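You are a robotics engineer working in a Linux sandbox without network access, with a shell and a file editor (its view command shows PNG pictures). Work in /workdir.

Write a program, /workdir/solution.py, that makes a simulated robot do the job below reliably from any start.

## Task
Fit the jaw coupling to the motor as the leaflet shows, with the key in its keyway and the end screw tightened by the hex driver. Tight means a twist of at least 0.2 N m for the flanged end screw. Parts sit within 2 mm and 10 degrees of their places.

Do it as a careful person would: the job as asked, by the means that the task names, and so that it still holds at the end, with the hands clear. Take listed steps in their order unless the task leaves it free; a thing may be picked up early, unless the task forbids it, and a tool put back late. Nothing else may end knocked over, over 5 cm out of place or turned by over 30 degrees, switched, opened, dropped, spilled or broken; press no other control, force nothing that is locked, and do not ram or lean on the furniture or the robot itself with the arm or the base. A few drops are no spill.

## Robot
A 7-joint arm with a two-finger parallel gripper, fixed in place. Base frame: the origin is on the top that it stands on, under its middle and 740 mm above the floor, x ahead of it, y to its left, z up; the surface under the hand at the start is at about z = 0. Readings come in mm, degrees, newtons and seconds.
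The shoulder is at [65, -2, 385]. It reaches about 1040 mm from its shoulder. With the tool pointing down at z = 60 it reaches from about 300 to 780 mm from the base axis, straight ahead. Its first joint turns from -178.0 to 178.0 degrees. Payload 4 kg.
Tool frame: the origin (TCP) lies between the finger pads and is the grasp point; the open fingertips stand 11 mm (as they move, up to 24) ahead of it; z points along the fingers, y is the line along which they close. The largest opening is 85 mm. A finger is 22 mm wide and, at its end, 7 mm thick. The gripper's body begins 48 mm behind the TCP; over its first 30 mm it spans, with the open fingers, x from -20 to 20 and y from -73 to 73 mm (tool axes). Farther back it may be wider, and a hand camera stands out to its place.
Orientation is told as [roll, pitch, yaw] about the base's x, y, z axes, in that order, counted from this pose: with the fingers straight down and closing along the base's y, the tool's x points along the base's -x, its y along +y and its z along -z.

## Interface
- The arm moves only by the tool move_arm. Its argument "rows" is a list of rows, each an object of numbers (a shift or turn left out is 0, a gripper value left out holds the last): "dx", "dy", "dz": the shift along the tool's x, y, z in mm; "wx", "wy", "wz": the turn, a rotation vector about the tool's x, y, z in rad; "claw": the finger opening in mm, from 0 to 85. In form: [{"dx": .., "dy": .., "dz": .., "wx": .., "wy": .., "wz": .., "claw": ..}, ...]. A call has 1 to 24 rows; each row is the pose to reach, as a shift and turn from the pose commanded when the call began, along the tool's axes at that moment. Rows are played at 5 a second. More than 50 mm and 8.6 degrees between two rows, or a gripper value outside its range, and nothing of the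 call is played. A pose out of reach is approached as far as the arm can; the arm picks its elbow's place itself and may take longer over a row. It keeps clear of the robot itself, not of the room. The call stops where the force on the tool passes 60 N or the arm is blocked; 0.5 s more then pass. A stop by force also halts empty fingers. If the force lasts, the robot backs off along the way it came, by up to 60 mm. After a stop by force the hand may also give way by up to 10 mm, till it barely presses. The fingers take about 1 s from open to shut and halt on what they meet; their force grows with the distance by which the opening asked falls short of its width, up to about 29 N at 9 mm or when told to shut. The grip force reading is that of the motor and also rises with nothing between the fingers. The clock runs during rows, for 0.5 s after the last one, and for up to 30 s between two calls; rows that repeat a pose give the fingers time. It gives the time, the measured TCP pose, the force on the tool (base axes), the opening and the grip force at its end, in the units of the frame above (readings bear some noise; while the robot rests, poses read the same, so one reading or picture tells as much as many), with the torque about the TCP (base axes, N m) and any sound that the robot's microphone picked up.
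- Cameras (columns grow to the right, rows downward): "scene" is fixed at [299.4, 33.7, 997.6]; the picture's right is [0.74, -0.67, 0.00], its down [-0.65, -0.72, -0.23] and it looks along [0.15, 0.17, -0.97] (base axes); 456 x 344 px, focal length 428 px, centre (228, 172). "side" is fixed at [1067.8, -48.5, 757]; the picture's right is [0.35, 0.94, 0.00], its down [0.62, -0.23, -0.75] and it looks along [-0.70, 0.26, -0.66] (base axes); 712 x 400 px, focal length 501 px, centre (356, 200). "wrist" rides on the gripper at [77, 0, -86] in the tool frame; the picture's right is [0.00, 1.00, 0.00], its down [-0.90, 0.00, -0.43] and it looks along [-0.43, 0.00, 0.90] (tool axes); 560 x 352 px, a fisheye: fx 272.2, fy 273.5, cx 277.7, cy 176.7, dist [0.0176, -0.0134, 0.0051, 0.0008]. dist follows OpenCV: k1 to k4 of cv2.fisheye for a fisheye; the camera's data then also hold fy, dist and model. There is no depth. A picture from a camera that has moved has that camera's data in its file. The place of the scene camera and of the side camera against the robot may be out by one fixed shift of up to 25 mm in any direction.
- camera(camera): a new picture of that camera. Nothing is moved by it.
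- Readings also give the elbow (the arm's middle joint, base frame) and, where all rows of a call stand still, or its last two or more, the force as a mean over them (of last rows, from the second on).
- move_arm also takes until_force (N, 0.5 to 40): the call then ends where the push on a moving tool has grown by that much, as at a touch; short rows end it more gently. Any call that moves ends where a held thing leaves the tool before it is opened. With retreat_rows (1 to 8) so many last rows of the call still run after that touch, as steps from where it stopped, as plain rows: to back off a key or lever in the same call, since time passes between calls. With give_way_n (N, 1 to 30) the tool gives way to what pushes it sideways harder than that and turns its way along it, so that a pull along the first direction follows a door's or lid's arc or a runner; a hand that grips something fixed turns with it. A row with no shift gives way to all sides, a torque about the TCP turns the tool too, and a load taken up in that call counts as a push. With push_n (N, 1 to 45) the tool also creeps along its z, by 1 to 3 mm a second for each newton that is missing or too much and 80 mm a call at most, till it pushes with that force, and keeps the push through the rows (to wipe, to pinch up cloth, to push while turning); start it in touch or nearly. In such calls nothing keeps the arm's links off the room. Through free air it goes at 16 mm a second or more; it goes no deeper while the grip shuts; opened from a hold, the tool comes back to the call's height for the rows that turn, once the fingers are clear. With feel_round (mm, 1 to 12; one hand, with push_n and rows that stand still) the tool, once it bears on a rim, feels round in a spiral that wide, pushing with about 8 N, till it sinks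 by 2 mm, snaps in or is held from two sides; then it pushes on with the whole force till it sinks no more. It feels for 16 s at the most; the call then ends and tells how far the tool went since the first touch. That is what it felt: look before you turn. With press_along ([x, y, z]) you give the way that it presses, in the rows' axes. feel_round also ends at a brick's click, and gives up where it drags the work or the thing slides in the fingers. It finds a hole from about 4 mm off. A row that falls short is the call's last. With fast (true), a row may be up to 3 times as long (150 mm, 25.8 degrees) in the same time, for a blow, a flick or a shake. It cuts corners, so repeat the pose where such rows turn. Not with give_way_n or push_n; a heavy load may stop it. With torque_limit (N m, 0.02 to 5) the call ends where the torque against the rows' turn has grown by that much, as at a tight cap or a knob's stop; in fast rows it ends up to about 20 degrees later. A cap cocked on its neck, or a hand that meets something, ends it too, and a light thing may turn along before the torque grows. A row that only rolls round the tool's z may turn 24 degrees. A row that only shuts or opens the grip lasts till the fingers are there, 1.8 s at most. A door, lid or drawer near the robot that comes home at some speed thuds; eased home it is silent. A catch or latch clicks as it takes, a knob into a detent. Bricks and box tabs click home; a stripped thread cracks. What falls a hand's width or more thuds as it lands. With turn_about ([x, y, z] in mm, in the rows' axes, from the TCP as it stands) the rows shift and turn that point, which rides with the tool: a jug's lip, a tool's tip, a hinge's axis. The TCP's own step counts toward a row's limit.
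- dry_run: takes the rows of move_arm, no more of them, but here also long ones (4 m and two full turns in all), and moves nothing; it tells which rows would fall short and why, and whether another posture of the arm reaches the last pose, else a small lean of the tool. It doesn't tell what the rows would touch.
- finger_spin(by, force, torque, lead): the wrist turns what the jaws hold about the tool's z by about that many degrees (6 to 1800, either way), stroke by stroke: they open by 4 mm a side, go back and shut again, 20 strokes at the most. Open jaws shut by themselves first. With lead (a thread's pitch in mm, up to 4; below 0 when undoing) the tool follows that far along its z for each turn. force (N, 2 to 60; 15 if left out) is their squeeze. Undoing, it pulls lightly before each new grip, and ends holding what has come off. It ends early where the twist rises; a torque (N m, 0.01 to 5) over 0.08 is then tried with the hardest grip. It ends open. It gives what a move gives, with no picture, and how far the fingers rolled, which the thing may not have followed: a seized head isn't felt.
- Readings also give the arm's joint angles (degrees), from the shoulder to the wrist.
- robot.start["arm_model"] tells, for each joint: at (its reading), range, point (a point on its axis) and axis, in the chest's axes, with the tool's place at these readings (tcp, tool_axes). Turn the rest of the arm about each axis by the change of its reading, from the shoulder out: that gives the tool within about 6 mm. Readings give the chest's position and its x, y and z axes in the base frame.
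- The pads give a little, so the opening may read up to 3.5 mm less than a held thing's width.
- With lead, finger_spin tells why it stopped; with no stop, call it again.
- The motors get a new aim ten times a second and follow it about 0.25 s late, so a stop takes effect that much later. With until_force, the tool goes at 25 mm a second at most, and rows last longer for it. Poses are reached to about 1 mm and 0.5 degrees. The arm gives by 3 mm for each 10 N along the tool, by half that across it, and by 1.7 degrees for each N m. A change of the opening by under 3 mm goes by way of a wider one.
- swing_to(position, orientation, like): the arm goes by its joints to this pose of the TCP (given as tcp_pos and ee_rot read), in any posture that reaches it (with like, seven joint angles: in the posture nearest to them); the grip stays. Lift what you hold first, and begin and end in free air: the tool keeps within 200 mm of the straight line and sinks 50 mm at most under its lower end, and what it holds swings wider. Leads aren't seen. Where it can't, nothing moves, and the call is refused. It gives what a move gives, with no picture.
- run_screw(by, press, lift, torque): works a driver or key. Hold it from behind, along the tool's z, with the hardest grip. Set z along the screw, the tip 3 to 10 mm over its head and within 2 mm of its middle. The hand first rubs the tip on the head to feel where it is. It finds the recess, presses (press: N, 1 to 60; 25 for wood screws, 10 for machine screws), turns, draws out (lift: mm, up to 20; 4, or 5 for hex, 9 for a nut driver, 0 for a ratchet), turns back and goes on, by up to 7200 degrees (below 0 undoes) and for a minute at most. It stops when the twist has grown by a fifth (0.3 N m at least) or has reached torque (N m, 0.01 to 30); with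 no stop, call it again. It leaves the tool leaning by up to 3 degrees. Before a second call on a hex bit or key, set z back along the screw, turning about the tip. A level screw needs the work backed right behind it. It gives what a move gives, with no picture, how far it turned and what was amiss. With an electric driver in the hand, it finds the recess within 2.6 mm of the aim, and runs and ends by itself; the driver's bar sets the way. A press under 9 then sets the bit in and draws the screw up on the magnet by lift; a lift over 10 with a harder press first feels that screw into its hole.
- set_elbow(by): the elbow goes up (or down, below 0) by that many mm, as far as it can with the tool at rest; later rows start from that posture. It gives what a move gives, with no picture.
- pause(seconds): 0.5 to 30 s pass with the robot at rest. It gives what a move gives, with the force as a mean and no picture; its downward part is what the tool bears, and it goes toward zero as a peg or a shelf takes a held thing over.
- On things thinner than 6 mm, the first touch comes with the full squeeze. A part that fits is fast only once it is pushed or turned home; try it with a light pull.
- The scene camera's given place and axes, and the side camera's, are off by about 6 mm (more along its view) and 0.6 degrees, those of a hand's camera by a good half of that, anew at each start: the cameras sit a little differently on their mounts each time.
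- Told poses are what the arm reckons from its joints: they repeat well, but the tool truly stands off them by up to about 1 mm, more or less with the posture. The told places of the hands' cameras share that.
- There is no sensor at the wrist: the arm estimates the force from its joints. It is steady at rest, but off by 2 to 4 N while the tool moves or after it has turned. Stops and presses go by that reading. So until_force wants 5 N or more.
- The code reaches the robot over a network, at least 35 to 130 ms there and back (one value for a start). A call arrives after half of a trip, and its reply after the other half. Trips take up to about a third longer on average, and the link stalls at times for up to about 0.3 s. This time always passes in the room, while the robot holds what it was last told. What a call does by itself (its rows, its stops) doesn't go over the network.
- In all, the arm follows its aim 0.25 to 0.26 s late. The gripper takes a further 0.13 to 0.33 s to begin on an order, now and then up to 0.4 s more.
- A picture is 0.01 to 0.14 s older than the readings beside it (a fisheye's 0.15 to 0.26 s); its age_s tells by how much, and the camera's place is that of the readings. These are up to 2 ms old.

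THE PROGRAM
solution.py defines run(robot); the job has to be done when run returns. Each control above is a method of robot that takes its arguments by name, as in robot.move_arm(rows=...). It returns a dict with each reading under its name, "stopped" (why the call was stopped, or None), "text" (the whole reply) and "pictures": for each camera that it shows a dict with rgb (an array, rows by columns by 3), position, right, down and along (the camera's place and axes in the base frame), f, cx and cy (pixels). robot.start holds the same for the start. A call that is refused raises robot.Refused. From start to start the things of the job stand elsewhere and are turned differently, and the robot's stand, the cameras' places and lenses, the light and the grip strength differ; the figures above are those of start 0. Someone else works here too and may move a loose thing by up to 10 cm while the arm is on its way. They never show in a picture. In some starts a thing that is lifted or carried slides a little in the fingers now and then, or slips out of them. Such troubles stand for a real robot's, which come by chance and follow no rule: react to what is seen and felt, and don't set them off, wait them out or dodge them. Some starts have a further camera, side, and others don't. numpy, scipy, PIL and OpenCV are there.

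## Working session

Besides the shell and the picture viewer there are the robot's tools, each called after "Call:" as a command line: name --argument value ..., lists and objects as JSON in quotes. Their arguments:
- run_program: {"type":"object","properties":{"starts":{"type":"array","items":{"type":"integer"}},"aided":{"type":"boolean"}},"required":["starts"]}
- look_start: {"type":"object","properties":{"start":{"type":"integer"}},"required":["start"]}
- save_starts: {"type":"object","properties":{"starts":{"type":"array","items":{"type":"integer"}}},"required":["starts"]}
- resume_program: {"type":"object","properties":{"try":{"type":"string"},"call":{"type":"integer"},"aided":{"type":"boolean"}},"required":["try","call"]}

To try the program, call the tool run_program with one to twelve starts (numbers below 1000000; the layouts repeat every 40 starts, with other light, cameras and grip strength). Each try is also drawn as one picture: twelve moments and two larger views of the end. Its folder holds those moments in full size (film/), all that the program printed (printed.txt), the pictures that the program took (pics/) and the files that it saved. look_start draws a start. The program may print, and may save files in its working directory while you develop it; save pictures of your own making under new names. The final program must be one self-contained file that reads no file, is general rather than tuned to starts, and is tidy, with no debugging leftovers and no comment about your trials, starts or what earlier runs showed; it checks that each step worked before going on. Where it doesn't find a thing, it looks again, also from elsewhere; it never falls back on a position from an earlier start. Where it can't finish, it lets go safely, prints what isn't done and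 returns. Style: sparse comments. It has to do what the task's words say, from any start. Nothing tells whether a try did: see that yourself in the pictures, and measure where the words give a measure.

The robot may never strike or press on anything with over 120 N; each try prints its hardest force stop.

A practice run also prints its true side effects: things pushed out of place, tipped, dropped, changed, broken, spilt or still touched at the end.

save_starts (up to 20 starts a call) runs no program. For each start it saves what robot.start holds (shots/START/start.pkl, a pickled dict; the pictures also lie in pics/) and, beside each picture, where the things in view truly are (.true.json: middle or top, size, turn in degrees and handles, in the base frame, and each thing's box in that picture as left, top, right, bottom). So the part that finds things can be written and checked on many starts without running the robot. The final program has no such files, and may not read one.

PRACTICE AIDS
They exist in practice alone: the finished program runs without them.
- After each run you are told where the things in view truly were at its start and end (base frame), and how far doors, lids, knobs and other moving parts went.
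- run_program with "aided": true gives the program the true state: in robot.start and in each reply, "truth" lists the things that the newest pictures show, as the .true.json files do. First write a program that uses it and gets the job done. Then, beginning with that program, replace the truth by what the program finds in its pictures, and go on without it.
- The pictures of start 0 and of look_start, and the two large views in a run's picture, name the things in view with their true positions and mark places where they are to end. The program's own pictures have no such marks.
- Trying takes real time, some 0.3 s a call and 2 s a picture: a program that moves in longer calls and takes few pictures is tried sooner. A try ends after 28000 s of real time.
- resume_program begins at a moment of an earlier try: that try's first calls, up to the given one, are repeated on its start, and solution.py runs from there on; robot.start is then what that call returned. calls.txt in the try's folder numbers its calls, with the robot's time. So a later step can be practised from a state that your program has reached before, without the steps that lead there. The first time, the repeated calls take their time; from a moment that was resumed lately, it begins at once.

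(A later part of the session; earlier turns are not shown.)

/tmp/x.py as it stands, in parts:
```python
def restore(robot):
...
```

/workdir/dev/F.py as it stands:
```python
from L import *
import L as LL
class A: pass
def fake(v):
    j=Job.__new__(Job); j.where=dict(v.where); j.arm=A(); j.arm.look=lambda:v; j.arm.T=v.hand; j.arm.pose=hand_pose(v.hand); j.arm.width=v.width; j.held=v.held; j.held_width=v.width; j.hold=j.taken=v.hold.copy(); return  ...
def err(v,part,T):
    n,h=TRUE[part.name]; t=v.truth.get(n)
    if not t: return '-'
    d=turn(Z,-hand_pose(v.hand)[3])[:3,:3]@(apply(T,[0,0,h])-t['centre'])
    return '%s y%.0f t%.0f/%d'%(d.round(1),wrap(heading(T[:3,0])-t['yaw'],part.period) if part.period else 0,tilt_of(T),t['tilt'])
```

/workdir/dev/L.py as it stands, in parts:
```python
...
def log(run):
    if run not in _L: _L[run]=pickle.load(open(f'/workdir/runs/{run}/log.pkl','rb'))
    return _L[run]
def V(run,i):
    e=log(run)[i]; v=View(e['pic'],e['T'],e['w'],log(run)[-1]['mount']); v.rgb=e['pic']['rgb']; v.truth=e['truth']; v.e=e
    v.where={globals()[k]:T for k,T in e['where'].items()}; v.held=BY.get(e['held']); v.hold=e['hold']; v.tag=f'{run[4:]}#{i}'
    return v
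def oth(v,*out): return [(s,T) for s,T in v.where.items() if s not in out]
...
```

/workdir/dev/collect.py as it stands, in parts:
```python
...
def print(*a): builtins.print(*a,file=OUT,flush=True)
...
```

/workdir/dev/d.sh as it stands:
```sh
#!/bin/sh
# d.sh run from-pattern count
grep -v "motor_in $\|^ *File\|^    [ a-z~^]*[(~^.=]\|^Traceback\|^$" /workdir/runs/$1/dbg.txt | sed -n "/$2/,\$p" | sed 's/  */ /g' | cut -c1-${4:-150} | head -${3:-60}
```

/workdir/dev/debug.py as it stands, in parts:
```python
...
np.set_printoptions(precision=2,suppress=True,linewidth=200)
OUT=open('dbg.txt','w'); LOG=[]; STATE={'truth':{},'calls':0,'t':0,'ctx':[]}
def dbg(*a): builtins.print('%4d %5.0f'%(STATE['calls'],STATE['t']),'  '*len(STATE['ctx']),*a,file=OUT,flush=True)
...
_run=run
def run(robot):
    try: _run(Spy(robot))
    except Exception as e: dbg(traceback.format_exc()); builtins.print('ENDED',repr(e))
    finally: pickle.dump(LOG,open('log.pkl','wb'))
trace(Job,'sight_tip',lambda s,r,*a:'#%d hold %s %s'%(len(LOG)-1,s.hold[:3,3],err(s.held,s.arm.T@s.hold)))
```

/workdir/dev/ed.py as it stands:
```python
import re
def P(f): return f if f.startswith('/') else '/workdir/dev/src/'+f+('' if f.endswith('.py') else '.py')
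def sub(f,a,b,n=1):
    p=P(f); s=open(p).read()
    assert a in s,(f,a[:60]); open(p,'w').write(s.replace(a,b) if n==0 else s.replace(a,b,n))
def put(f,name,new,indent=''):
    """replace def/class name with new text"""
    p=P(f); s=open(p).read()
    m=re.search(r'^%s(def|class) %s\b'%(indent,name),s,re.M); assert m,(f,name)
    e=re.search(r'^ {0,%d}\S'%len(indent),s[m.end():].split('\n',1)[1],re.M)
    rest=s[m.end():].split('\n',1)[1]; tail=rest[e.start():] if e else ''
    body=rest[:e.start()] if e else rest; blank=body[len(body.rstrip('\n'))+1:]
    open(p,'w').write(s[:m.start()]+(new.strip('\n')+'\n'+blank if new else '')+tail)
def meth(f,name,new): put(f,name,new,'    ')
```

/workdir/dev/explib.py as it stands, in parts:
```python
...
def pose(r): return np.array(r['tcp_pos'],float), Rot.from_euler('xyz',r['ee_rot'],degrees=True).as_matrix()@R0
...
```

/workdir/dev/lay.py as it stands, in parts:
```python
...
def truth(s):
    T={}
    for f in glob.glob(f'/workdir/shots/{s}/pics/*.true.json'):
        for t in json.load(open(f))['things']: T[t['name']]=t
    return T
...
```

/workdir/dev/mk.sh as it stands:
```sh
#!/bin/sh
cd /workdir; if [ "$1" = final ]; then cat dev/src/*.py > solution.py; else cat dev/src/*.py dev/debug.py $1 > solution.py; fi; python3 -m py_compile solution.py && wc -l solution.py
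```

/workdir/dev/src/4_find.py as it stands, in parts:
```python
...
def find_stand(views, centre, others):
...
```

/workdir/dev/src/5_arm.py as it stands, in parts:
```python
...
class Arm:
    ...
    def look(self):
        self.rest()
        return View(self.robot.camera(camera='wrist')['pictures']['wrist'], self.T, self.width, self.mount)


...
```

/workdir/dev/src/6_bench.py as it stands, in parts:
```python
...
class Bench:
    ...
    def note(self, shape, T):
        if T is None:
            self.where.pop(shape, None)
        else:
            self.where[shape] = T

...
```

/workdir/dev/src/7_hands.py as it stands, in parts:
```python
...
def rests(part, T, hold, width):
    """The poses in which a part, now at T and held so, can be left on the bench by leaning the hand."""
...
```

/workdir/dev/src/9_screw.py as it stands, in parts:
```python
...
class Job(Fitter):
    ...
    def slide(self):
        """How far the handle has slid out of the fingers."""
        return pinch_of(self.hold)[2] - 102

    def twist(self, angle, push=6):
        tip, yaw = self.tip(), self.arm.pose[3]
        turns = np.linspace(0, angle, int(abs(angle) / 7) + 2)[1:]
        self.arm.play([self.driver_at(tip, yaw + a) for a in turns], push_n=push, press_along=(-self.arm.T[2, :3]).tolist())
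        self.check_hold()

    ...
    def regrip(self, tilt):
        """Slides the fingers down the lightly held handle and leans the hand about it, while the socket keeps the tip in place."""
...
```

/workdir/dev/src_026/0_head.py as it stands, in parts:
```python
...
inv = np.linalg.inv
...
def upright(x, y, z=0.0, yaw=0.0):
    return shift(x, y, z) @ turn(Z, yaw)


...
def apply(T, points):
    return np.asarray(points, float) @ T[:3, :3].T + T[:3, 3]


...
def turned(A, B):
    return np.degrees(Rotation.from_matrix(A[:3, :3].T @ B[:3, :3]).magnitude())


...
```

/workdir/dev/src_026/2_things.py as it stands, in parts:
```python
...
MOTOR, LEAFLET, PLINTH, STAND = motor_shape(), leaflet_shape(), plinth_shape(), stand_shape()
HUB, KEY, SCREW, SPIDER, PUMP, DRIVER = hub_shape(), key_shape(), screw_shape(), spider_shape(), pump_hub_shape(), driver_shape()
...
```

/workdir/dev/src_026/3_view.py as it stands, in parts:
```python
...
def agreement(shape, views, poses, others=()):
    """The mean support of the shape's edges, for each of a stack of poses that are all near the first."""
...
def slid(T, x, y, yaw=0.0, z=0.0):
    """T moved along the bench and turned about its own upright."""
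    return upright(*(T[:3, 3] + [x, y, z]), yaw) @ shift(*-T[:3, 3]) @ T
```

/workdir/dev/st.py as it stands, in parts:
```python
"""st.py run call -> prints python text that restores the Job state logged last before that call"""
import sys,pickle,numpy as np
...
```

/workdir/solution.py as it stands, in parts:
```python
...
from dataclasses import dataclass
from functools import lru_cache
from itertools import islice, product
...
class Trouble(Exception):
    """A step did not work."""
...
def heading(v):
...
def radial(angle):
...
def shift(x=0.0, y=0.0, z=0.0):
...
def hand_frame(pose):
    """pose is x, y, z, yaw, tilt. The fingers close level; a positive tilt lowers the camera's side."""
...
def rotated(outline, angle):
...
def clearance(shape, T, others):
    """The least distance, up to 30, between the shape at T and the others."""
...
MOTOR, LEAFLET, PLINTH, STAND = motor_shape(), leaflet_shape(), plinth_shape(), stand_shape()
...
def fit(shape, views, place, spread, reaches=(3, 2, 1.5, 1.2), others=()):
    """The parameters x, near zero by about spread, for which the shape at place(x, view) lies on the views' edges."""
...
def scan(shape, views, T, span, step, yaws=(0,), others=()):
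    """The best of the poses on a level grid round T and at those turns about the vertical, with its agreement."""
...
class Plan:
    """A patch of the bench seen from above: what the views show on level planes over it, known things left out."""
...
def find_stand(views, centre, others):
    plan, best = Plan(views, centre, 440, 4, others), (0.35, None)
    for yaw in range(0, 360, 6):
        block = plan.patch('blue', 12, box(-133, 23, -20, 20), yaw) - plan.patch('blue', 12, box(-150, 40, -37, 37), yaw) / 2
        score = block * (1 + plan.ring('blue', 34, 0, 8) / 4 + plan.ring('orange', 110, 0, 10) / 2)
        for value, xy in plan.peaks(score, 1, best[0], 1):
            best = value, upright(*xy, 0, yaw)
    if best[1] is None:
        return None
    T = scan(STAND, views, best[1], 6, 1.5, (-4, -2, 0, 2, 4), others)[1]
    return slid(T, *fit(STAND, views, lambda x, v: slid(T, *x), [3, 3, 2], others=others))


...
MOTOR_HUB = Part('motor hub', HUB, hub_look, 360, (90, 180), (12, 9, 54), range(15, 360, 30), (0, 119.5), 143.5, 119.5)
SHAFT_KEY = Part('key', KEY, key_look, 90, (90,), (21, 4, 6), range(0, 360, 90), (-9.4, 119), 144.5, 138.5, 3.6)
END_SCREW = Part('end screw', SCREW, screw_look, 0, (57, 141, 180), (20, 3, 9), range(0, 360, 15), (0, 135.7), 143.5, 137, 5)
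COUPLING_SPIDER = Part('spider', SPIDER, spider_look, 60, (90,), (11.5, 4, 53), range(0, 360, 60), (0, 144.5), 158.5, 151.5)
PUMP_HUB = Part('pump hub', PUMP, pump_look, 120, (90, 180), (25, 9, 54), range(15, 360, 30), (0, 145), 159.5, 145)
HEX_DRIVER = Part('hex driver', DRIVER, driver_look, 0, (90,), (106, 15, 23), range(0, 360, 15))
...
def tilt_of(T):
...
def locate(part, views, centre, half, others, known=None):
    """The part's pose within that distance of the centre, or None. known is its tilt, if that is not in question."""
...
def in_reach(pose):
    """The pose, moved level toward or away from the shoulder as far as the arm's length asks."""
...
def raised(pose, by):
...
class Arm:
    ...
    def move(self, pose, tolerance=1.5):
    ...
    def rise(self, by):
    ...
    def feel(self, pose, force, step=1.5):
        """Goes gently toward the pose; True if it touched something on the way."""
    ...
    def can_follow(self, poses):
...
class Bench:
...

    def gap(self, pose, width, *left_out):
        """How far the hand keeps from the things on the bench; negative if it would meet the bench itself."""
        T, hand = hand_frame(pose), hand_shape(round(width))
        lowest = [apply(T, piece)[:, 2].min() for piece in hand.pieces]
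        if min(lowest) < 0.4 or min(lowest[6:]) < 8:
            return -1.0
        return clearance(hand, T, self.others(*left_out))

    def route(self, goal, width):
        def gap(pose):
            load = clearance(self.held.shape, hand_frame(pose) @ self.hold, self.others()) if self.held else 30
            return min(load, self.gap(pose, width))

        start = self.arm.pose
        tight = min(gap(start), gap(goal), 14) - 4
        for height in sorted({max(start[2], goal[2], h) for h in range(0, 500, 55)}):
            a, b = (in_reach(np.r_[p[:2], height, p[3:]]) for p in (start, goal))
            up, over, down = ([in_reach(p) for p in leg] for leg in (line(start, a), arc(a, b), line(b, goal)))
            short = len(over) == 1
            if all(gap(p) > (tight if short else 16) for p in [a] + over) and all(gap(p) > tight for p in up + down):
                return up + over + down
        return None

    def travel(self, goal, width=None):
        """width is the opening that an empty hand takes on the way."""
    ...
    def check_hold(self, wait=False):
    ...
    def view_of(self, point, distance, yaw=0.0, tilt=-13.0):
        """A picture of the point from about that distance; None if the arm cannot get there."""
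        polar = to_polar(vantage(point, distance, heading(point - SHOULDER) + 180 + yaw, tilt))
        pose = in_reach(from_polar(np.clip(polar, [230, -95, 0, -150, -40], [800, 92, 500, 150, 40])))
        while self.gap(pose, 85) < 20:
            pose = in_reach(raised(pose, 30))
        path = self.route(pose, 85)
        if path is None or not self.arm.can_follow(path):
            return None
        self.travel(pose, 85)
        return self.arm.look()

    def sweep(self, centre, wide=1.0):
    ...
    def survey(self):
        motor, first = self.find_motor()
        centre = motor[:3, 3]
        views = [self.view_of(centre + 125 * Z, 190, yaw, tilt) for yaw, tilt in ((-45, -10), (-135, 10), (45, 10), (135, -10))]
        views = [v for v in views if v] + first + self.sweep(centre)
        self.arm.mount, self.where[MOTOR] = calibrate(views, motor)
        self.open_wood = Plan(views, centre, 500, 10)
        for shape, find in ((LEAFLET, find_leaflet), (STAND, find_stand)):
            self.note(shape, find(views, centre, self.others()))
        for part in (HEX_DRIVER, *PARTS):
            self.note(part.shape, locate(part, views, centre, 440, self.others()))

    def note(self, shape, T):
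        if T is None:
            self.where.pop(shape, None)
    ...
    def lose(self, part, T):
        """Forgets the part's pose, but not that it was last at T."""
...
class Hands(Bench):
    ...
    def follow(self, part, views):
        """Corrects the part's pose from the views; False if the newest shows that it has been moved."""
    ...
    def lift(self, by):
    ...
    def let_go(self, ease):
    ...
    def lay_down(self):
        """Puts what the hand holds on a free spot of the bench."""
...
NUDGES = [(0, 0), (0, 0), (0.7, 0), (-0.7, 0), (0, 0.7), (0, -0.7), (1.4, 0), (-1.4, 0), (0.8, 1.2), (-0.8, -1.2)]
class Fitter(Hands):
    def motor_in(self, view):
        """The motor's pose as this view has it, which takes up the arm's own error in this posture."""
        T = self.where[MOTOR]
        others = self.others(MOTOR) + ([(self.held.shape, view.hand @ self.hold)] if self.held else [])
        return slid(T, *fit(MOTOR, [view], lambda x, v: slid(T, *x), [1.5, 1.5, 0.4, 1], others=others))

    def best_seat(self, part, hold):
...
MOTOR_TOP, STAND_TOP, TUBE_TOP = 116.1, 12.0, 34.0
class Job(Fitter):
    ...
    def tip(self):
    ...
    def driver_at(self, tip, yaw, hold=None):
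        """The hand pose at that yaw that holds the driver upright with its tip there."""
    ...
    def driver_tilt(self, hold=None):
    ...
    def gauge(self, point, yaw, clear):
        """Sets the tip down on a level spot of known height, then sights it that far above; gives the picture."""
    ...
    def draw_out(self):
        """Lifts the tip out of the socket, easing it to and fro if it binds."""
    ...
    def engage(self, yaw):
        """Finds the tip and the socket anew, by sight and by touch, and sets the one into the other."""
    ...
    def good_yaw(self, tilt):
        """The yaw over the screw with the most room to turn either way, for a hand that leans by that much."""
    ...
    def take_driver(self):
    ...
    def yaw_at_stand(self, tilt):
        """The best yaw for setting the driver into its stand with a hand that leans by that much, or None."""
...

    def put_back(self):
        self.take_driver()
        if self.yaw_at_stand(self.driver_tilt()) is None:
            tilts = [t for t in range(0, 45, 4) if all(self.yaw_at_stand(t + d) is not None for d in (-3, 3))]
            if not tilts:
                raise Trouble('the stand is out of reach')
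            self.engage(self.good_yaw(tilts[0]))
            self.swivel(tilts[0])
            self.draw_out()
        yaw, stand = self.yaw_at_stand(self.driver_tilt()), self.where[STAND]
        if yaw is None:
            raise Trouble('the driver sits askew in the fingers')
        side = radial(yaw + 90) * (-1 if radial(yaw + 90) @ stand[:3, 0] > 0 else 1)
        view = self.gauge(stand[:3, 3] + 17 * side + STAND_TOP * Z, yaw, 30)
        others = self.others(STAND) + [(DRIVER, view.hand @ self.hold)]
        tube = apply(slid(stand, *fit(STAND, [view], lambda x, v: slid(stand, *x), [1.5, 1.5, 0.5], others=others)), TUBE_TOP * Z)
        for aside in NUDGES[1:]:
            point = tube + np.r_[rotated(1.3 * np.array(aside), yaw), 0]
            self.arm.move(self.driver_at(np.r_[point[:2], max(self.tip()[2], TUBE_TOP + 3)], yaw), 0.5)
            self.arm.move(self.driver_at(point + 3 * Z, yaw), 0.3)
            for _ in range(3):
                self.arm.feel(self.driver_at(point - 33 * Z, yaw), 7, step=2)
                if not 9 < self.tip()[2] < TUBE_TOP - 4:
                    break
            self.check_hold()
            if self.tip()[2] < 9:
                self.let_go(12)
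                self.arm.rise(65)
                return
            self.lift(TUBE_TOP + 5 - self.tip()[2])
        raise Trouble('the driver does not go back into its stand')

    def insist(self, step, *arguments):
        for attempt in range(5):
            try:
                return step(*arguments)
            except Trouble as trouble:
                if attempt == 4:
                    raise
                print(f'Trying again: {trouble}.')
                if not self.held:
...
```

```bash
cd /workdir/dev; for r in 026_start0 026_start1 026_start23 026_start3; do echo $r; grep -B9 -m1 "put_back" ../runs/$r/dbg.txt | grep twist | sed 's/  */ /g' | cut -c1-130; done; grep -c twist ../runs/026_*/dbg.txt; ./d.sh 026_start1 tighten 48 150 | grep -v "feel\|motor_in"
```

```text
026_start0
 475 684 <twist (10, 4) tip [550.29 210.07 149.91] rel 130 w 23.1 t7 -0.00 F [-0.5 1.9 4.6]
 476 686 <twist (-40,) tip [550.41 209.64 149.81] rel 91 w 23.1 t7 -0.05 F [-3.4 2.4 4.9]
 477 688 <twist (-40,) tip [550.72 209.37 149.42] rel 51 w 24.1 t7 -0.18 F [-4.1 2.6 4.1]
 478 689 <twist (-10,) tip [550.66 209.94 149.22] rel 41 w 23.7 t7 -0.25 F [-5.5 3.3 5.4]
 479 690 <twist (-10,) tip [549.73 209. 149.02] rel 31 w 23.7 t7 -0.35 F [-5.8 1.7 5.6]
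 480 691 <twist (-10,) tip [549.45 208.81 148.82] rel 21 w 24.1 t7 -0.25 F [-5.6 -0.2 6. ]
 481 692 <twist (14, 3) tip [550. 208.86 148.92] rel 34 w 24.1 t7 -0.00 F [-5.2 3.9 3.6]
026_start1
 388 544 <twist (-22, 5) tip [468.24 169.07 151.7 ] rel 98 w 23.1 t7 -0.12 F [-0.1 -1.4 3.7]
 389 545 <twist (-22, 5) tip [468.21 169.01 149.43] rel 76 w 23.1 t7 -0.21 F [ 2. -1. 1.8]
 390 546 <twist (10, 4) tip [468.35 169.26 149.41] rel 85 w 23.1 t7 -0.10 F [ 0.9 -0.6 4.4]
 391 548 <twist (-40,) tip [467.75 169.01 148.91] rel 46 w 23.4 t7 -0.39 F [ 1. -2.9 3.7]
 392 549 <twist (-10,) tip [468.06 169.89 148.8 ] rel 36 w 23.1 t7 -0.59 F [ 0.9 -1.9 3.9]
 393 550 <twist (-10,) tip [467.64 169.51 148.72] rel 26 w 24.1 t7 -0.62 F [-0.8 -1.4 6.1]
 394 551 <twist (14, 3) tip [467.5 169.69 148.62] rel 40 w 24.1 t7 -0.19 F [ 1. -0.8 1.6]
026_start23
 497 688 <twist (-40,) tip [499.58 141.75 149.23] rel 93 w 23.8 t7 -0.33 F [1.4 0.7 4.5]
 498 690 <twist (-10,) tip [499.57 140.64 149.1 ] rel 83 w 23.0 t7 -0.44 F [-1.3 -3.2 4.8]
 499 690 <twist (-10,) tip [499.52 140.25 149.12] rel 73 w 24.2 t7 -0.41 F [-2.3 -2.1 5.1]
 500 692 <twist (14, 3) tip [499.57 140.15 149.02] rel 87 w 24.2 t7 -0.03 F [ 0.6 -2.5 3.3]
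026_start3
 468 611 <twist (-40,) tip [537.66 170.66 149.82] rel 54 w 23.2 t7 0.04 F [-3.2 0.2 4.2]
 469 613 <twist (-40,) tip [538.02 169.73 149.62] rel 15 w 23.2 t7 -0.19 F [-4.5 -1.8 4.1]
 470 614 <twist (-40,) tip [539.58 169.44 149.02] rel -25 w 23.2 t7 -0.26 F [-0.6 -3.1 2.8]
 471 616 <twist (-40,) tip [538.82 168.05 148.42] rel -65 w 24.0 t7 -0.39 F [-2.2 -1.5 7.1]
 472 617 <twist (-10,) tip [538.44 169.29 148.32] rel -75 w 24.0 t7 -0.04 F [-4. 0.4 6. ]
 473 618 <twist (-10,) tip [537.47 169.5 148.12] rel -85 w 23.2 t7 -0.32 F [-5.2 0.3 7.1]
 474 619 <twist (-10,) tip [537.45 167.89 148.02] rel -95 w 24.0 t7 -0.27 F [-3.2 -2.1 3.9]
 475 620 <twist (14, 3) tip [537.79 168.51 148.02] rel -82 w 24.0 t7 0.09 F [-2. -1.2 1.9]
../runs/026_start0/dbg.txt:83
../runs/026_start1/dbg.txt:80
../runs/026_start23/dbg.txt:88
../runs/026_start3/dbg.txt:80
../runs/026_start33/dbg.txt:21
../runs/026_start39/dbg.txt:0
../runs/026_start4/dbg.txt:0
../runs/026_start8/dbg.txt:0
 190 223 tighten
 194 226 <follow #38 True err[-1.2 -0.3 0. ] yaw0 tilt 0/0
 197 229 <follow #39 True err[-1.1 -0.3 0. ] yaw0 tilt 0/0
 202 235 <grip True polar [177. 40. 119. 5. 22.] w 24.1/39
 203 236 engage 132.68
 206 241 <sight_tip #41 hold [ 38.61 0.41 108.41] err[ 1.7 -1. 0.7] yaw0 tilt 1/1
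 212 251 <touch 115.4 for 116.1
 215 253 <sight_tip #42 hold [ 38.85 0.62 107.5 ] err[0.2 0. 0.6] yaw0 tilt 0/1
 224 263 <touch 159.6 for 158.2
 229 269 <enter True head [467.53 169.69 159.61] tip [466.92 169.58 155.88]
 229 269 swivel 0
 235 276 <swivel tilt 0.8 hold [ -1.28 0.84 114.62] err[ 2.7 -0.5 1.1] yaw0 tilt 1/3
 236 278 <twist (-40,) tip [467.23 170.02 155.62] rel -110 w 23.1 t7 -0.03 F [-2.7 0.4 4.1]
 237 279 <twist (14, 3) tip [467.1 169.77 155.61] rel -96 w 23.1 t7 0.05 F [-2.8 -0.1 3.3]
 237 279 turn_back
 245 294 <enter True head [467.1 169.77 159.31] tip [467.59 170.11 155.62]
 246 295 <twist (-40,) tip [467.53 169.99 155.43] rel 103 w 23.1 t7 -0.17 F [ 0.5 -0.9 5.4]
 247 297 <twist (-40,) tip [467.63 169.59 155.32] rel 63 w 23.1 t7 -0.31 F [-0.2 -2. 5.9]
 248 299 <twist (-40,) tip [468.01 169.37 155.02] rel 23 w 23.1 t7 -0.26 F [ 0. -1.1 6.1]
 249 300 <twist (-40,) tip [467.91 169.06 155.11] rel -16 w 23.1 t7 -0.26 F [-1.9 -1.6 5.2]
 250 302 <twist (-40,) tip [467.54 168.8 155.11] rel -56 w 23.1 t7 -0.29 F [ 0.3 -2.8 4.9]
 251 304 <twist (-40,) tip [466.94 169.19 155.03] rel -96 w 23.1 t7 -0.21 F [-0.4 -2.9 6.2]
 252 306 <twist (-40,) tip [466.75 169.48 154.71] rel -136 w 23.1 t7 -0.21 F [-1.5 -2.2 5.6]
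 253 307 <twist (14, 3) tip [466.7 169.44 155.02] rel -122 w 23.1 t7 -0.13 F [-1. -2.4 4. ]
 253 307 turn_back
 261 321 <enter True head [467.34 169.94 158.72] tip [467.7 170.34 154.91]
 262 323 <twist (-40,) tip [467.81 169.96 154.83] rel 77 w 23.1 t7 -0.13 F [-0.9 -0.9 6.3]
 263 325 <twist (-40,) tip [468.06 169.51 154.52] rel 38 w 23.1 t7 -0.13 F [ 0.1 -0.1 3.5]
 264 327 <twist (-40,) tip [467.73 169.14 154.62] rel -2 w 23.1 t7 -0.02 F [-0.9 -2.4 6.7]
 265 328 <twist (-40,) tip [467.6 169.02 154.21] rel -42 w 23.1 t7 -0.11 F [-0.5 -2.2 5. ]
 266 330 <twist (-40,) tip [467.13 168.88 154.43] rel -82 w 23.1 t7 -0.20 F [-1.4 -2.8 5.4]
 267 332 <twist (-40,) tip [466.62 169.38 154.11] rel -122 w 23.1 t7 -0.11 F [-1.5 -1.4 6.8]
 268 333 <twist (14, 3) tip [466.95 169.02 154.21] rel -108 w 23.1 t7 0.03 F [ 0.1 -2.3 3.2]
 268 333 turn_back
 276 348 <enter True head [467.52 170.14 157.91] tip [467.25 170.26 154.11]
```

```bash
cd /workdir/dev; sed -i 's/pinch_of(self.hold)\[2\] - 102/pinch_of(self.hold)[2] - 104/' src/9_screw.py; python3 st.py 026_start1 390 > /tmp/x.py; cat >> /tmp/x.py <<'E'
def _run(robot):
    job=restore(robot); job.hold=inv(job.arm.T)@upright(*apply(job.arm.T,[-1.28,0.84,114.62])); 
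    def rep(tag):
        job.arm.look(); t=STATE['truth']; dbg(tag,'hand %.1f'%job.arm.pose[3],'w',job.arm.width,'t7 %.3f'%job.arm.twist,[(t[n]['yaw'],t[n]['centre'][2]) for n in ('flanged end screw','hex driver') if n in t])
    rep('start')
    for i in range(22):
        job.twist(-4); rep(i)
    job.twist(14,3); rep('back')
    r=robot.run_screw(by=120,press=10,lift=5,torque=0.25); job.arm.note(r); dbg(r['text'][-420:]); rep('run_screw')
    r=robot.run_screw(by=120,press=10,lift=5,torque=1.0); job.arm.note(r); dbg(r['text'][-420:]); rep('run_screw')
E
./mk.sh /tmp/x.py
```

```text
1692 solution.py
```

Call:
resume_program --try "026_start1" --call 390 --aided true

```text
start 1: the program ran to its end; ended at 629 s after 77 calls; force stops 0; side effects: wc driver is still touched; picture: runs/029_start1/film.png
truly, at the start (base frame, mm): motor hub middle [490.0, 357.0, 20.0], turned -122.0 degrees; coupling spider middle [557.0, 72.0, 8.0], turned 120.0 degrees; pump hub middle [641.0, 296.0, 20.0], turned 10.0 degrees; flanged end screw middle [350.0, 51.0, 11.0], turned 10.0 degrees; hex driver middle [193.0, 109.0, 71.0], turned -160.0 degrees
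truly, at the end (base frame, mm): motor hub middle [467.0, 170.0, 139.0], turned -135.0 degrees; coupling spider middle [557.0, 72.0, 8.0], turned 120.0 degrees; pump hub middle [641.0, 296.0, 20.0], turned 10.0 degrees; flanged end screw middle [467.0, 170.0, 141.0], turned 54.0 degrees; hex driver middle [467.0, 170.0, 216.0], turned -103.0 degrees; parts block middle [245.0, 129.0, 17.0], turned -160.0 degrees; leaflet middle [712.0, -25.0, 133.0], turned -128.0 degrees
```

```bash
cd /workdir/dev; grep -v "<twist" ../runs/029_start1/dbg.txt | cut -c1-400 | head -60
```

```text
   2   547  start hand -71.6 w 23.1 t7 -0.151 [(60.0, 141.0), (-84.0, 216.0)]
   5   549  0 hand -75.4 w 23.1 t7 -0.080 [(60.0, 141.0), (-88.0, 216.0)]
   8   551  1 hand -79.3 w 23.1 t7 -0.172 [(60.0, 141.0), (-92.0, 216.0)]
  11   553  2 hand -83.4 w 23.1 t7 -0.121 [(60.0, 141.0), (-96.0, 216.0)]
  14   555  3 hand -87.0 w 23.1 t7 -0.232 [(60.0, 141.0), (-99.0, 216.0)]
  17   557  4 hand -90.5 w 23.4 t7 -0.548 [(58.0, 141.0), (-101.0, 216.0)]
  20   559  5 hand -94.9 w 23.4 t7 -0.439 [(57.0, 141.0), (-102.0, 216.0)]
  23   561  6 hand -99.0 w 24.1 t7 -0.471 [(56.0, 141.0), (-103.0, 216.0)]
  26   563  7 hand -103.0 w 24.1 t7 -0.348 [(56.0, 141.0), (-104.0, 216.0)]
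  29   564  8 hand -107.1 w 24.1 t7 -0.388 [(56.0, 141.0), (-104.0, 216.0)]
  32   566  9 hand -110.8 w 23.4 t7 -0.438 [(55.0, 141.0), (-104.0, 216.0)]
  35   568  10 hand -115.2 w 23.4 t7 -0.340 [(55.0, 141.0), (-105.0, 216.0)]
  38   570  11 hand -119.1 w 23.1 t7 -0.298 [(55.0, 141.0), (-105.0, 216.0)]
  41   572  12 hand -122.7 w 23.1 t7 -0.594 [(55.0, 141.0), (-106.0, 216.0)]
  44   574  13 hand -126.7 w 23.4 t7 -0.506 [(55.0, 141.0), (-106.0, 216.0)]
  47   576  14 hand -130.7 w 24.1 t7 -0.578 [(55.0, 141.0), (-106.0, 216.0)]
  50   578  15 hand -134.6 w 24.1 t7 -0.555 [(55.0, 141.0), (-106.0, 216.0)]
  53   580  16 hand -138.9 w 24.1 t7 -0.557 [(55.0, 141.0), (-106.0, 216.0)]
  56   582  17 hand -143.1 w 23.4 t7 -0.395 [(55.0, 141.0), (-106.0, 216.0)]
  59   584  18 hand -147.3 w 23.1 t7 -0.417 [(55.0, 141.0), (-105.0, 216.0)]
  62   586  19 hand -150.8 w 23.1 t7 -0.643 [(55.0, 141.0), (-106.0, 216.0)]
  65   588  20 hand -154.6 w 23.4 t7 -0.651 [(55.0, 141.0), (-106.0, 216.0)]
  68   590  21 hand -158.8 w 23.4 t7 -0.459 [(55.0, 141.0), (-106.0, 216.0)]
  71   592  back hand -145.5 w 23.4 t7 -0.206 [(55.0, 141.0), (-93.0, 216.0)]
  72   612  STOP run_screw the twist has grown [467.0, 169.8, 262.4] [0.3, 0.2, -0.5] 24.1
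  72   612  t: 612.2
tcp_pos: [467.0, 169.8, 262.4]
ee_rot: [0.0, 2.3, -160.0]
ft_force: [0.3, 0.2, -0.5]
ft_torque: [-0.55, 0.02, 0.29]
width: 24.1
grip_force: 32.8
joint angles: [20.2, 25.6, -3.4, 102.4, 2.1, 49.9, -4.5]
elbow: [231.8, 58.1, 764.9]
chest position: [-0.1, -0.0, 384.9]
chest axes: [[1.0, 0.0, 0.0], [0.0, 1.0, 0.0], [0.0, 0.0, 1.0]]
turned: 0.0
stopped: the twist has grown
  74   613  run_screw hand -160.1 w 24.1 t7 -0.299 [(55.0, 141.0), (-99.0, 216.0)]
  75   628  t: 627.8
tcp_pos: [465.9, 161.1, 258.3]
ee_rot: [0.6, 2.9, 76.8]
ft_force: [0.4, -0.5, -1.2]
ft_torque: [-0.13, 0.07, 0.09]
width: 24.1
grip_force: 32.6
joint angles: [43.1, 29.7, 29.5, 99.8, -14.2, 56.7, -111.7]
elbow: [219.1, 139.9, 748.9]
chest position: [-0.1, -0.0, 384.9]
chest axes: [[1.0, 0.0, 0.0], [0.0, 1.0, 0.0], [0.0, 0.0, 1.0]]
turned: 117.0
  77   629  run_screw hand 76.8 w 24.1 t7 -0.118 [(54.0, 141.0), (-103.0, 216.0)]
```

```bash
cd /workdir/dev; cat > t5.py <<'E'
from F import *
for run in ('026_start0','026_start1','026_start23','026_start3'):
    for i,e in enumerate(log(run)):
        if e['ctx'] and e['ctx'][0].startswith('put_back') and 'engage:' not in e['ctx'] and 'swivel:' not in e['ctx']:
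            v=V(run,i); o=oth(v,STAND)+[(DRIVER,v.hand@v.hold)]; S=v.where[STAND]
            t=time.time(); f=find_stand([v],S[:3,3],o)
            print(run,i,agreement(STAND,[v],np.array([S,slid(S,20,10,5)]),o).round(2),None if f is None else ((f-S)[:3,3],turned(f,S)),time.time()-t)
E
python3 t5.py
```

```text
026_start0 57 [0.85 0.15] (array([-0.94,  0.16,  0.  ]), np.float64(0.10238597961799208)) 0.6437118053436279
026_start0 58 [0.87 0.14] (array([-1.  ,  0.04,  0.  ]), np.float64(0.20713757200156155)) 0.6361668109893799
026_start1 47 [0.85 0.31] (array([0.49, 0.1 , 0.  ]), np.float64(0.07296918821395174)) 0.6412196159362793
026_start1 48 [0.84 0.25] (array([0.63, 0.28, 0.  ]), np.float64(0.018011393396565847)) 0.6380026340484619
026_start23 60 [0.89 0.17] (array([-0.11, -0.01,  0.  ]), np.float64(0.024179212275516167)) 0.6464328765869141
026_start23 61 [0.88 0.16] (array([-0.15,  0.04,  0.  ]), np.float64(0.02676003032229933)) 0.6476707458496094
026_start3 52 [0.87 0.35] (array([90.68, 63.35,  0.  ]), np.float64(179.98273655234797)) 0.6822640895843506
026_start3 53 [0.86 0.33] (array([90.91, 63.65,  0.  ]), np.float64(179.94858261547506)) 0.6855654716491699
```

```bash
cd /workdir/dev; cat > e4.py <<'E'
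from ed import *
sub('4_find','''    T = scan(STAND, views, best[1], 6, 1.5, (-4, -2, 0, 2, 4), others)[1]
''','''    ways = best[1], best[1] @ upright(-110, 0, 0, 180)
    T = max((scan(STAND, views, T, 6, 1.5, (-4, -2, 0, 2, 4), others) for T in ways), key=lambda r: r[0])[1]
''')
sub('6_bench','''        """A picture of the point from about that distance; None if the arm cannot get there."""
''','''        """A picture of the point from about that distance; None if the arm cannot get there."""
        width = self.arm.width if self.held else 85
''')
sub('6_bench','''        while self.gap(pose, 85) < 20:
            pose = in_reach(raised(pose, 30))
        path = self.route(pose, 85)
        if path is None or not self.arm.can_follow(path):
            return None
        self.travel(pose, 85)
''','''        while min(self.gap(pose, width), self.load_gap(pose)) < 20:
            pose = in_reach(raised(pose, 30))
        path = self.route(pose, width)
        if path is None or not self.arm.can_follow(path):
            return None
        self.travel(pose, None if self.held else width)
''')
sub('6_bench','''    def route(self, goal, width):
        def gap(pose):
            load = clearance(self.held.shape, hand_frame(pose) @ self.hold, self.others()) if self.held else 30
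            return min(load, self.gap(pose, width))
''','''    def load_gap(self, pose):
        return clearance(self.held.shape, hand_frame(pose) @ self.hold, self.others()) if self.held else 30

    def route(self, goal, width):
        def gap(pose):
            return min(self.load_gap(pose), self.gap(pose, width))
''')
sub('6_bench','''    def gap(self''','''    def in_front(self, view, shape):
        """What may hide that shape in the view."""
        return self.others(shape) + ([(self.held.shape, view.hand @ self.hold)] if self.held else [])

    def gap(self''')
sub('8_job','''        T = self.where[MOTOR]
        others = self.others(MOTOR) + ([(self.held.shape, view.hand @ self.hold)] if self.held else [])
        return slid(T, *fit(MOTOR, [view], lambda x, v: slid(T, *x), [1.5, 1.5, 0.4, 1], others=others))
''','''        T = self.where[MOTOR]
        return slid(T, *fit(MOTOR, [view], lambda x, v: slid(T, *x), [1.5, 1.5, 0.4, 1], others=self.in_front(view, MOTOR)))
''')
meth('6_bench','examine','''    def stand_moved(self, views):
        """Notes the stand anew, and says so, if the views clearly have it somewhere else."""
        others = self.in_front(views[-1], STAND)
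        if STAND in self.where and agreement(STAND, views, self.where[STAND][None], others)[0] > 0.45:
            return False
        T = find_stand(views, views[-1].eye, others)
        if T is None or agreement(STAND, views, T[None], others)[0] < 0.55:
            return False
        self.where[STAND] = T
        return True

    def examine(self, part, spot, half):
        """Looks for the part round that spot from three sides, which also tells how it rests."""
        views = [v for yaw in (-80, 0, 80) if (v := self.view_of(spot * [1, 1, 0], 250, yaw, 12))]
        if views and part is HEX_DRIVER:
            self.stand_moved(views)
        self.note(part.shape, locate(part, views, spot, half, self.others()) if views else None)
        return part.shape in self.where
''')
sub('6_bench','''        self.open_wood = Plan(views, centre, 500, 10)
        for shape, find in ((LEAFLET, find_leaflet), (STAND, find_stand)):
            self.note(shape, find(views, centre, self.others()))
''','''        for shape, find in ((LEAFLET, find_leaflet), (STAND, find_stand)):
            self.note(shape, find(views, centre, self.others(shape)))
            if shape not in self.where:
                views += self.sweep(centre, 1.7)
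                self.note(shape, find(views, centre, self.others()))
        self.open_wood = Plan(views, centre, 500, 10)
''')
meth('9_screw','put_back','''    def put_back(self):
        self.take_driver()
        if STAND not in self.where:
            raise Trouble('the stand is not to be seen')
        if self.yaw_at_stand(self.driver_tilt()) is None:
            tilts = [t for t in range(0, 45, 4) if all(self.yaw_at_stand(t + d) is not None for d in (-3, 3))]
            if not tilts:
                raise Trouble('the stand is out of reach')
            self.engage(self.good_yaw(tilts[0]))
            self.regrip(tilts[0])
            self.draw_out()
        yaw, stand = self.yaw_at_stand(self.driver_tilt()), self.where[STAND]
        if yaw is None:
            raise Trouble('the driver sits askew in the fingers')
        beside = stand[:3, 3] + STAND_TOP * Z + radial(yaw + 90) * (-17 if radial(yaw + 90) @ stand[:3, 0] > 0 else 17)
        self.travel(self.driver_at(beside + 65 * Z, yaw))
        if self.stand_moved([self.arm.look()]):
            raise Trouble('the stand has been moved')
        view = self.gauge(beside, yaw, 30)
        stand = slid(stand, *fit(STAND, [view], lambda x, v: slid(stand, *x), [1.5, 1.5, 0.5], others=self.in_front(view, STAND)))
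        if not any(self.sink(apply(stand, TUBE_TOP * Z) + np.r_[1.3 * rotated(aside, yaw), 0], yaw) for aside in NUDGES[1:]):
            raise Trouble('the driver does not go back into its stand')
        self.let_go(12)
        self.where[DRIVER] = stand @ shift(z=4)
        self.arm.rise(65)
        if not self.follow(HEX_DRIVER, [self.arm.look()]):
            self.lose(HEX_DRIVER, stand)
            raise Trouble('the driver has not stayed in its stand')

    def sink(self, mouth, yaw):
        """Lowers the tip into the stand's tube; False if it does not go down to the bottom."""
        self.arm.move(self.driver_at(np.r_[mouth[:2], max(self.tip()[2], TUBE_TOP + 3)], yaw), 0.5)
        self.arm.move(self.driver_at(mouth + 3 * Z, yaw), 0.3)
        for _ in range(3):
            self.arm.feel(self.driver_at(mouth - 33 * Z, yaw), 7, step=2)
            self.check_hold()
            if self.tip()[2] < 9:
                return True
            if self.tip()[2] > TUBE_TOP - 4:
                break
        self.lift(TUBE_TOP + 5 - self.tip()[2])
        return False
''')
meth('9_screw','insist','''    def insist(self, step):
        """Does the step, again if it goes wrong; gives the trouble that remains, or None."""
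        trouble = None
        for _ in range(6):
            try:
                if trouble and not self.held:
                    self.arm.rise(30)
                return step()
            except (Trouble, self.arm.robot.Refused) as error:
                trouble = error
                print(f'Trouble: {trouble}.')
        return trouble

    def stand_clear(self):
        """Puts down what the hand holds and takes the hand up out of the way."""
        if self.held is HEX_DRIVER and self.insist(self.put_back) is None:
            return
        if self.held:
            self.lay_down()
        self.arm.rise(max(330 - self.arm.pose[2], 0))
''')
put('9_screw','run','''def run(robot):
    job = Job(robot)
    steps = [('find the motor and the parts', job.survey),
             ('fit the motor hub', partial(job.mount, MOTOR_HUB)),
             ('put the key in its keyway', partial(job.mount, SHAFT_KEY)),
             ('put in the end screw', partial(job.mount, END_SCREW)),
             ('tighten the end screw', job.tighten),
             ('put the driver back in its stand', job.put_back),
             ('fit the spider', partial(job.mount, COUPLING_SPIDER)),
             ('fit the pump hub', partial(job.mount, PUMP_HUB))]
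    left = []
    for i, (name, step) in enumerate(steps):
        if job.insist(step) is None:
            continue
        left.append(name)
        if step != job.put_back or job.held and job.insist(job.lay_down):
            left += [name for name, _ in steps[i + 1:]]
            break
    job.insist(job.stand_clear)
    print(f'Not done: {"; ".join(left)}.' if left else 'The coupling is fitted and the end screw is tight.')
''')
sub('9_screw','''        if self.held is HEX_DRIVER and self.insist(self.put_back) is None:
            return
''','''        if self.held is HEX_DRIVER:
            self.insist(self.put_back)
''')
sub('0_head','import lru_cache','import lru_cache, partial')
E
python3 e4.py; sed -i 's/^OUT=open/print=lambda *a:(builtins.print(*a),dbg(*a))\nOUT=open/' debug.py; ./mk.sh; python3 -m pyflakes ../solution.py 2>/dev/null | head; cat > t6.py <<'E'
from F import *
for run in sorted(glob.glob('/workdir/runs/02[56]_*')):
    run=run.split('/')[-1]; L_=log(run); idx=[k for k,e in enumerate(L_) if e['ctx'][:1]==['survey:']]
    vs=[V(run,k) for k in idx]; w=V(run,idx[-1]+1).where; c=w[MOTOR][:3,3]
    o=[(s,w[s]) for s in (PLINTH,MOTOR,LEAFLET)]; S=find_stand(vs,c,o); o.append((STAND,S))
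    D=locate(HEX_DRIVER,vs,c,440,o); print(run,(S-w[STAND])[:3,3],round(turned(S,w[STAND])),(D-w[DRIVER])[:3,3],tilt_of(D))
run='026_start33'
for idx in ((48,49,50),(51,52,53,54,55,56,57,58),(70,71,72)):
    vs=[V(run,k) for k in idx]; o=oth(vs[0],DRIVER); D=locate(HEX_DRIVER,vs,vs[0].where[MOTOR][:3,3],440,o)
    print(idx,None if D is None else (apply(D,DRIVER.middle),tilt_of(D),heading(D[:3,2])),[v.truth.get('hex driver') for v in vs if 'hex driver' in v.truth][:1])
E
timeout 500 python3 -u t6.py
```

```text
1722 solution.py
025_start0 [-0.    0.01  0.  ] 0 [ 0.02 -0.03  0.  ] 0.0
025_start1 [ 0.02 -0.    0.  ] 0 [0.09 0.13 0.  ] 0.0
025_start2 [-0.05  0.01  0.  ] 0 [ 0.15 -0.08 -0.  ] 0.0
025_start23 [-0.    0.01  0.  ] 0 [0.01 0.   0.  ] 0.0
025_start3 [-0.04 -0.01  0.  ] 0 [-0.01 -0.    0.  ] 0.0
025_start33 [0.03 0.02 0.  ] 0 [-0.01  0.    0.  ] 0.0
025_start39 [-0.01 -0.    0.  ] 0 [-0.01 -0.   -0.  ] 0.0
025_start8 [-0.   -0.01  0.  ] 0 [ 0.01 -0.01 -0.  ] 0.0
026_start0 [-0.01 -0.02  0.  ] 0 [ 0.05 -0.06  0.  ] 0.0
026_start1 [-0.01 -0.01  0.  ] 0 [0.04 0.04 0.  ] 0.0
026_start23 [0.01 0.01 0.  ] 0 [ 0.02 -0.01  0.  ] 0.0
026_start3 [-0.06 -0.02  0.  ] 0 [ 0.01  0.02 -0.  ] 0.0
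026_start33 [0.01 0.   0.  ] 0 [-0.  0.  0.] 0.0
026_start39 [ 0.02 -0.02  0.  ] 0 [ 0.02  0.04 -0.  ] 0.0
026_start4 [-0.02 -0.    0.  ] 0 [0.11 0.11 0.  ] 0.0
026_start8 [ 0. -0.  0.] 0 [-0.    0.01 -0.  ] 0.0
(48, 49, 50) (array([172.21, 236.63,  11.73]), np.float64(90.0), np.float64(-1.1689902305389557)) [{'name': 'hex driver', 'centre': [175.0, 237.0, 12.0], 'size': [24.0, 24.0, 134.0], 'yaw': 89.0, 'tilt': 90, 'foot_top_z': [-3.0, 26.0]}]
(51, 52, 53, 54, 55, 56, 57, 58) (array([174.27, 237.05,  12.1 ]), np.float64(90.0), np.float64(-1.4037957644816639)) [{'name': 'hex driver', 'centre': [175.0, 237.0, 12.0], 'size': [24.0, 24.0, 134.0], 'yaw': 89.0, 'tilt': 90, 'foot_top_z': [-3.0, 26.0]}]
(70, 71, 72) (array([173.22, 236.52,  11.86]), np.float64(90.0), np.float64(-0.8948429069443966)) [{'name': 'hex driver', 'centre': [175.0, 237.0, 12.0], 'size': [24.0, 24.0, 134.0], 'yaw': 89.0, 'tilt': 90, 'foot_top_z': [-3.0, 26.0]}]
```

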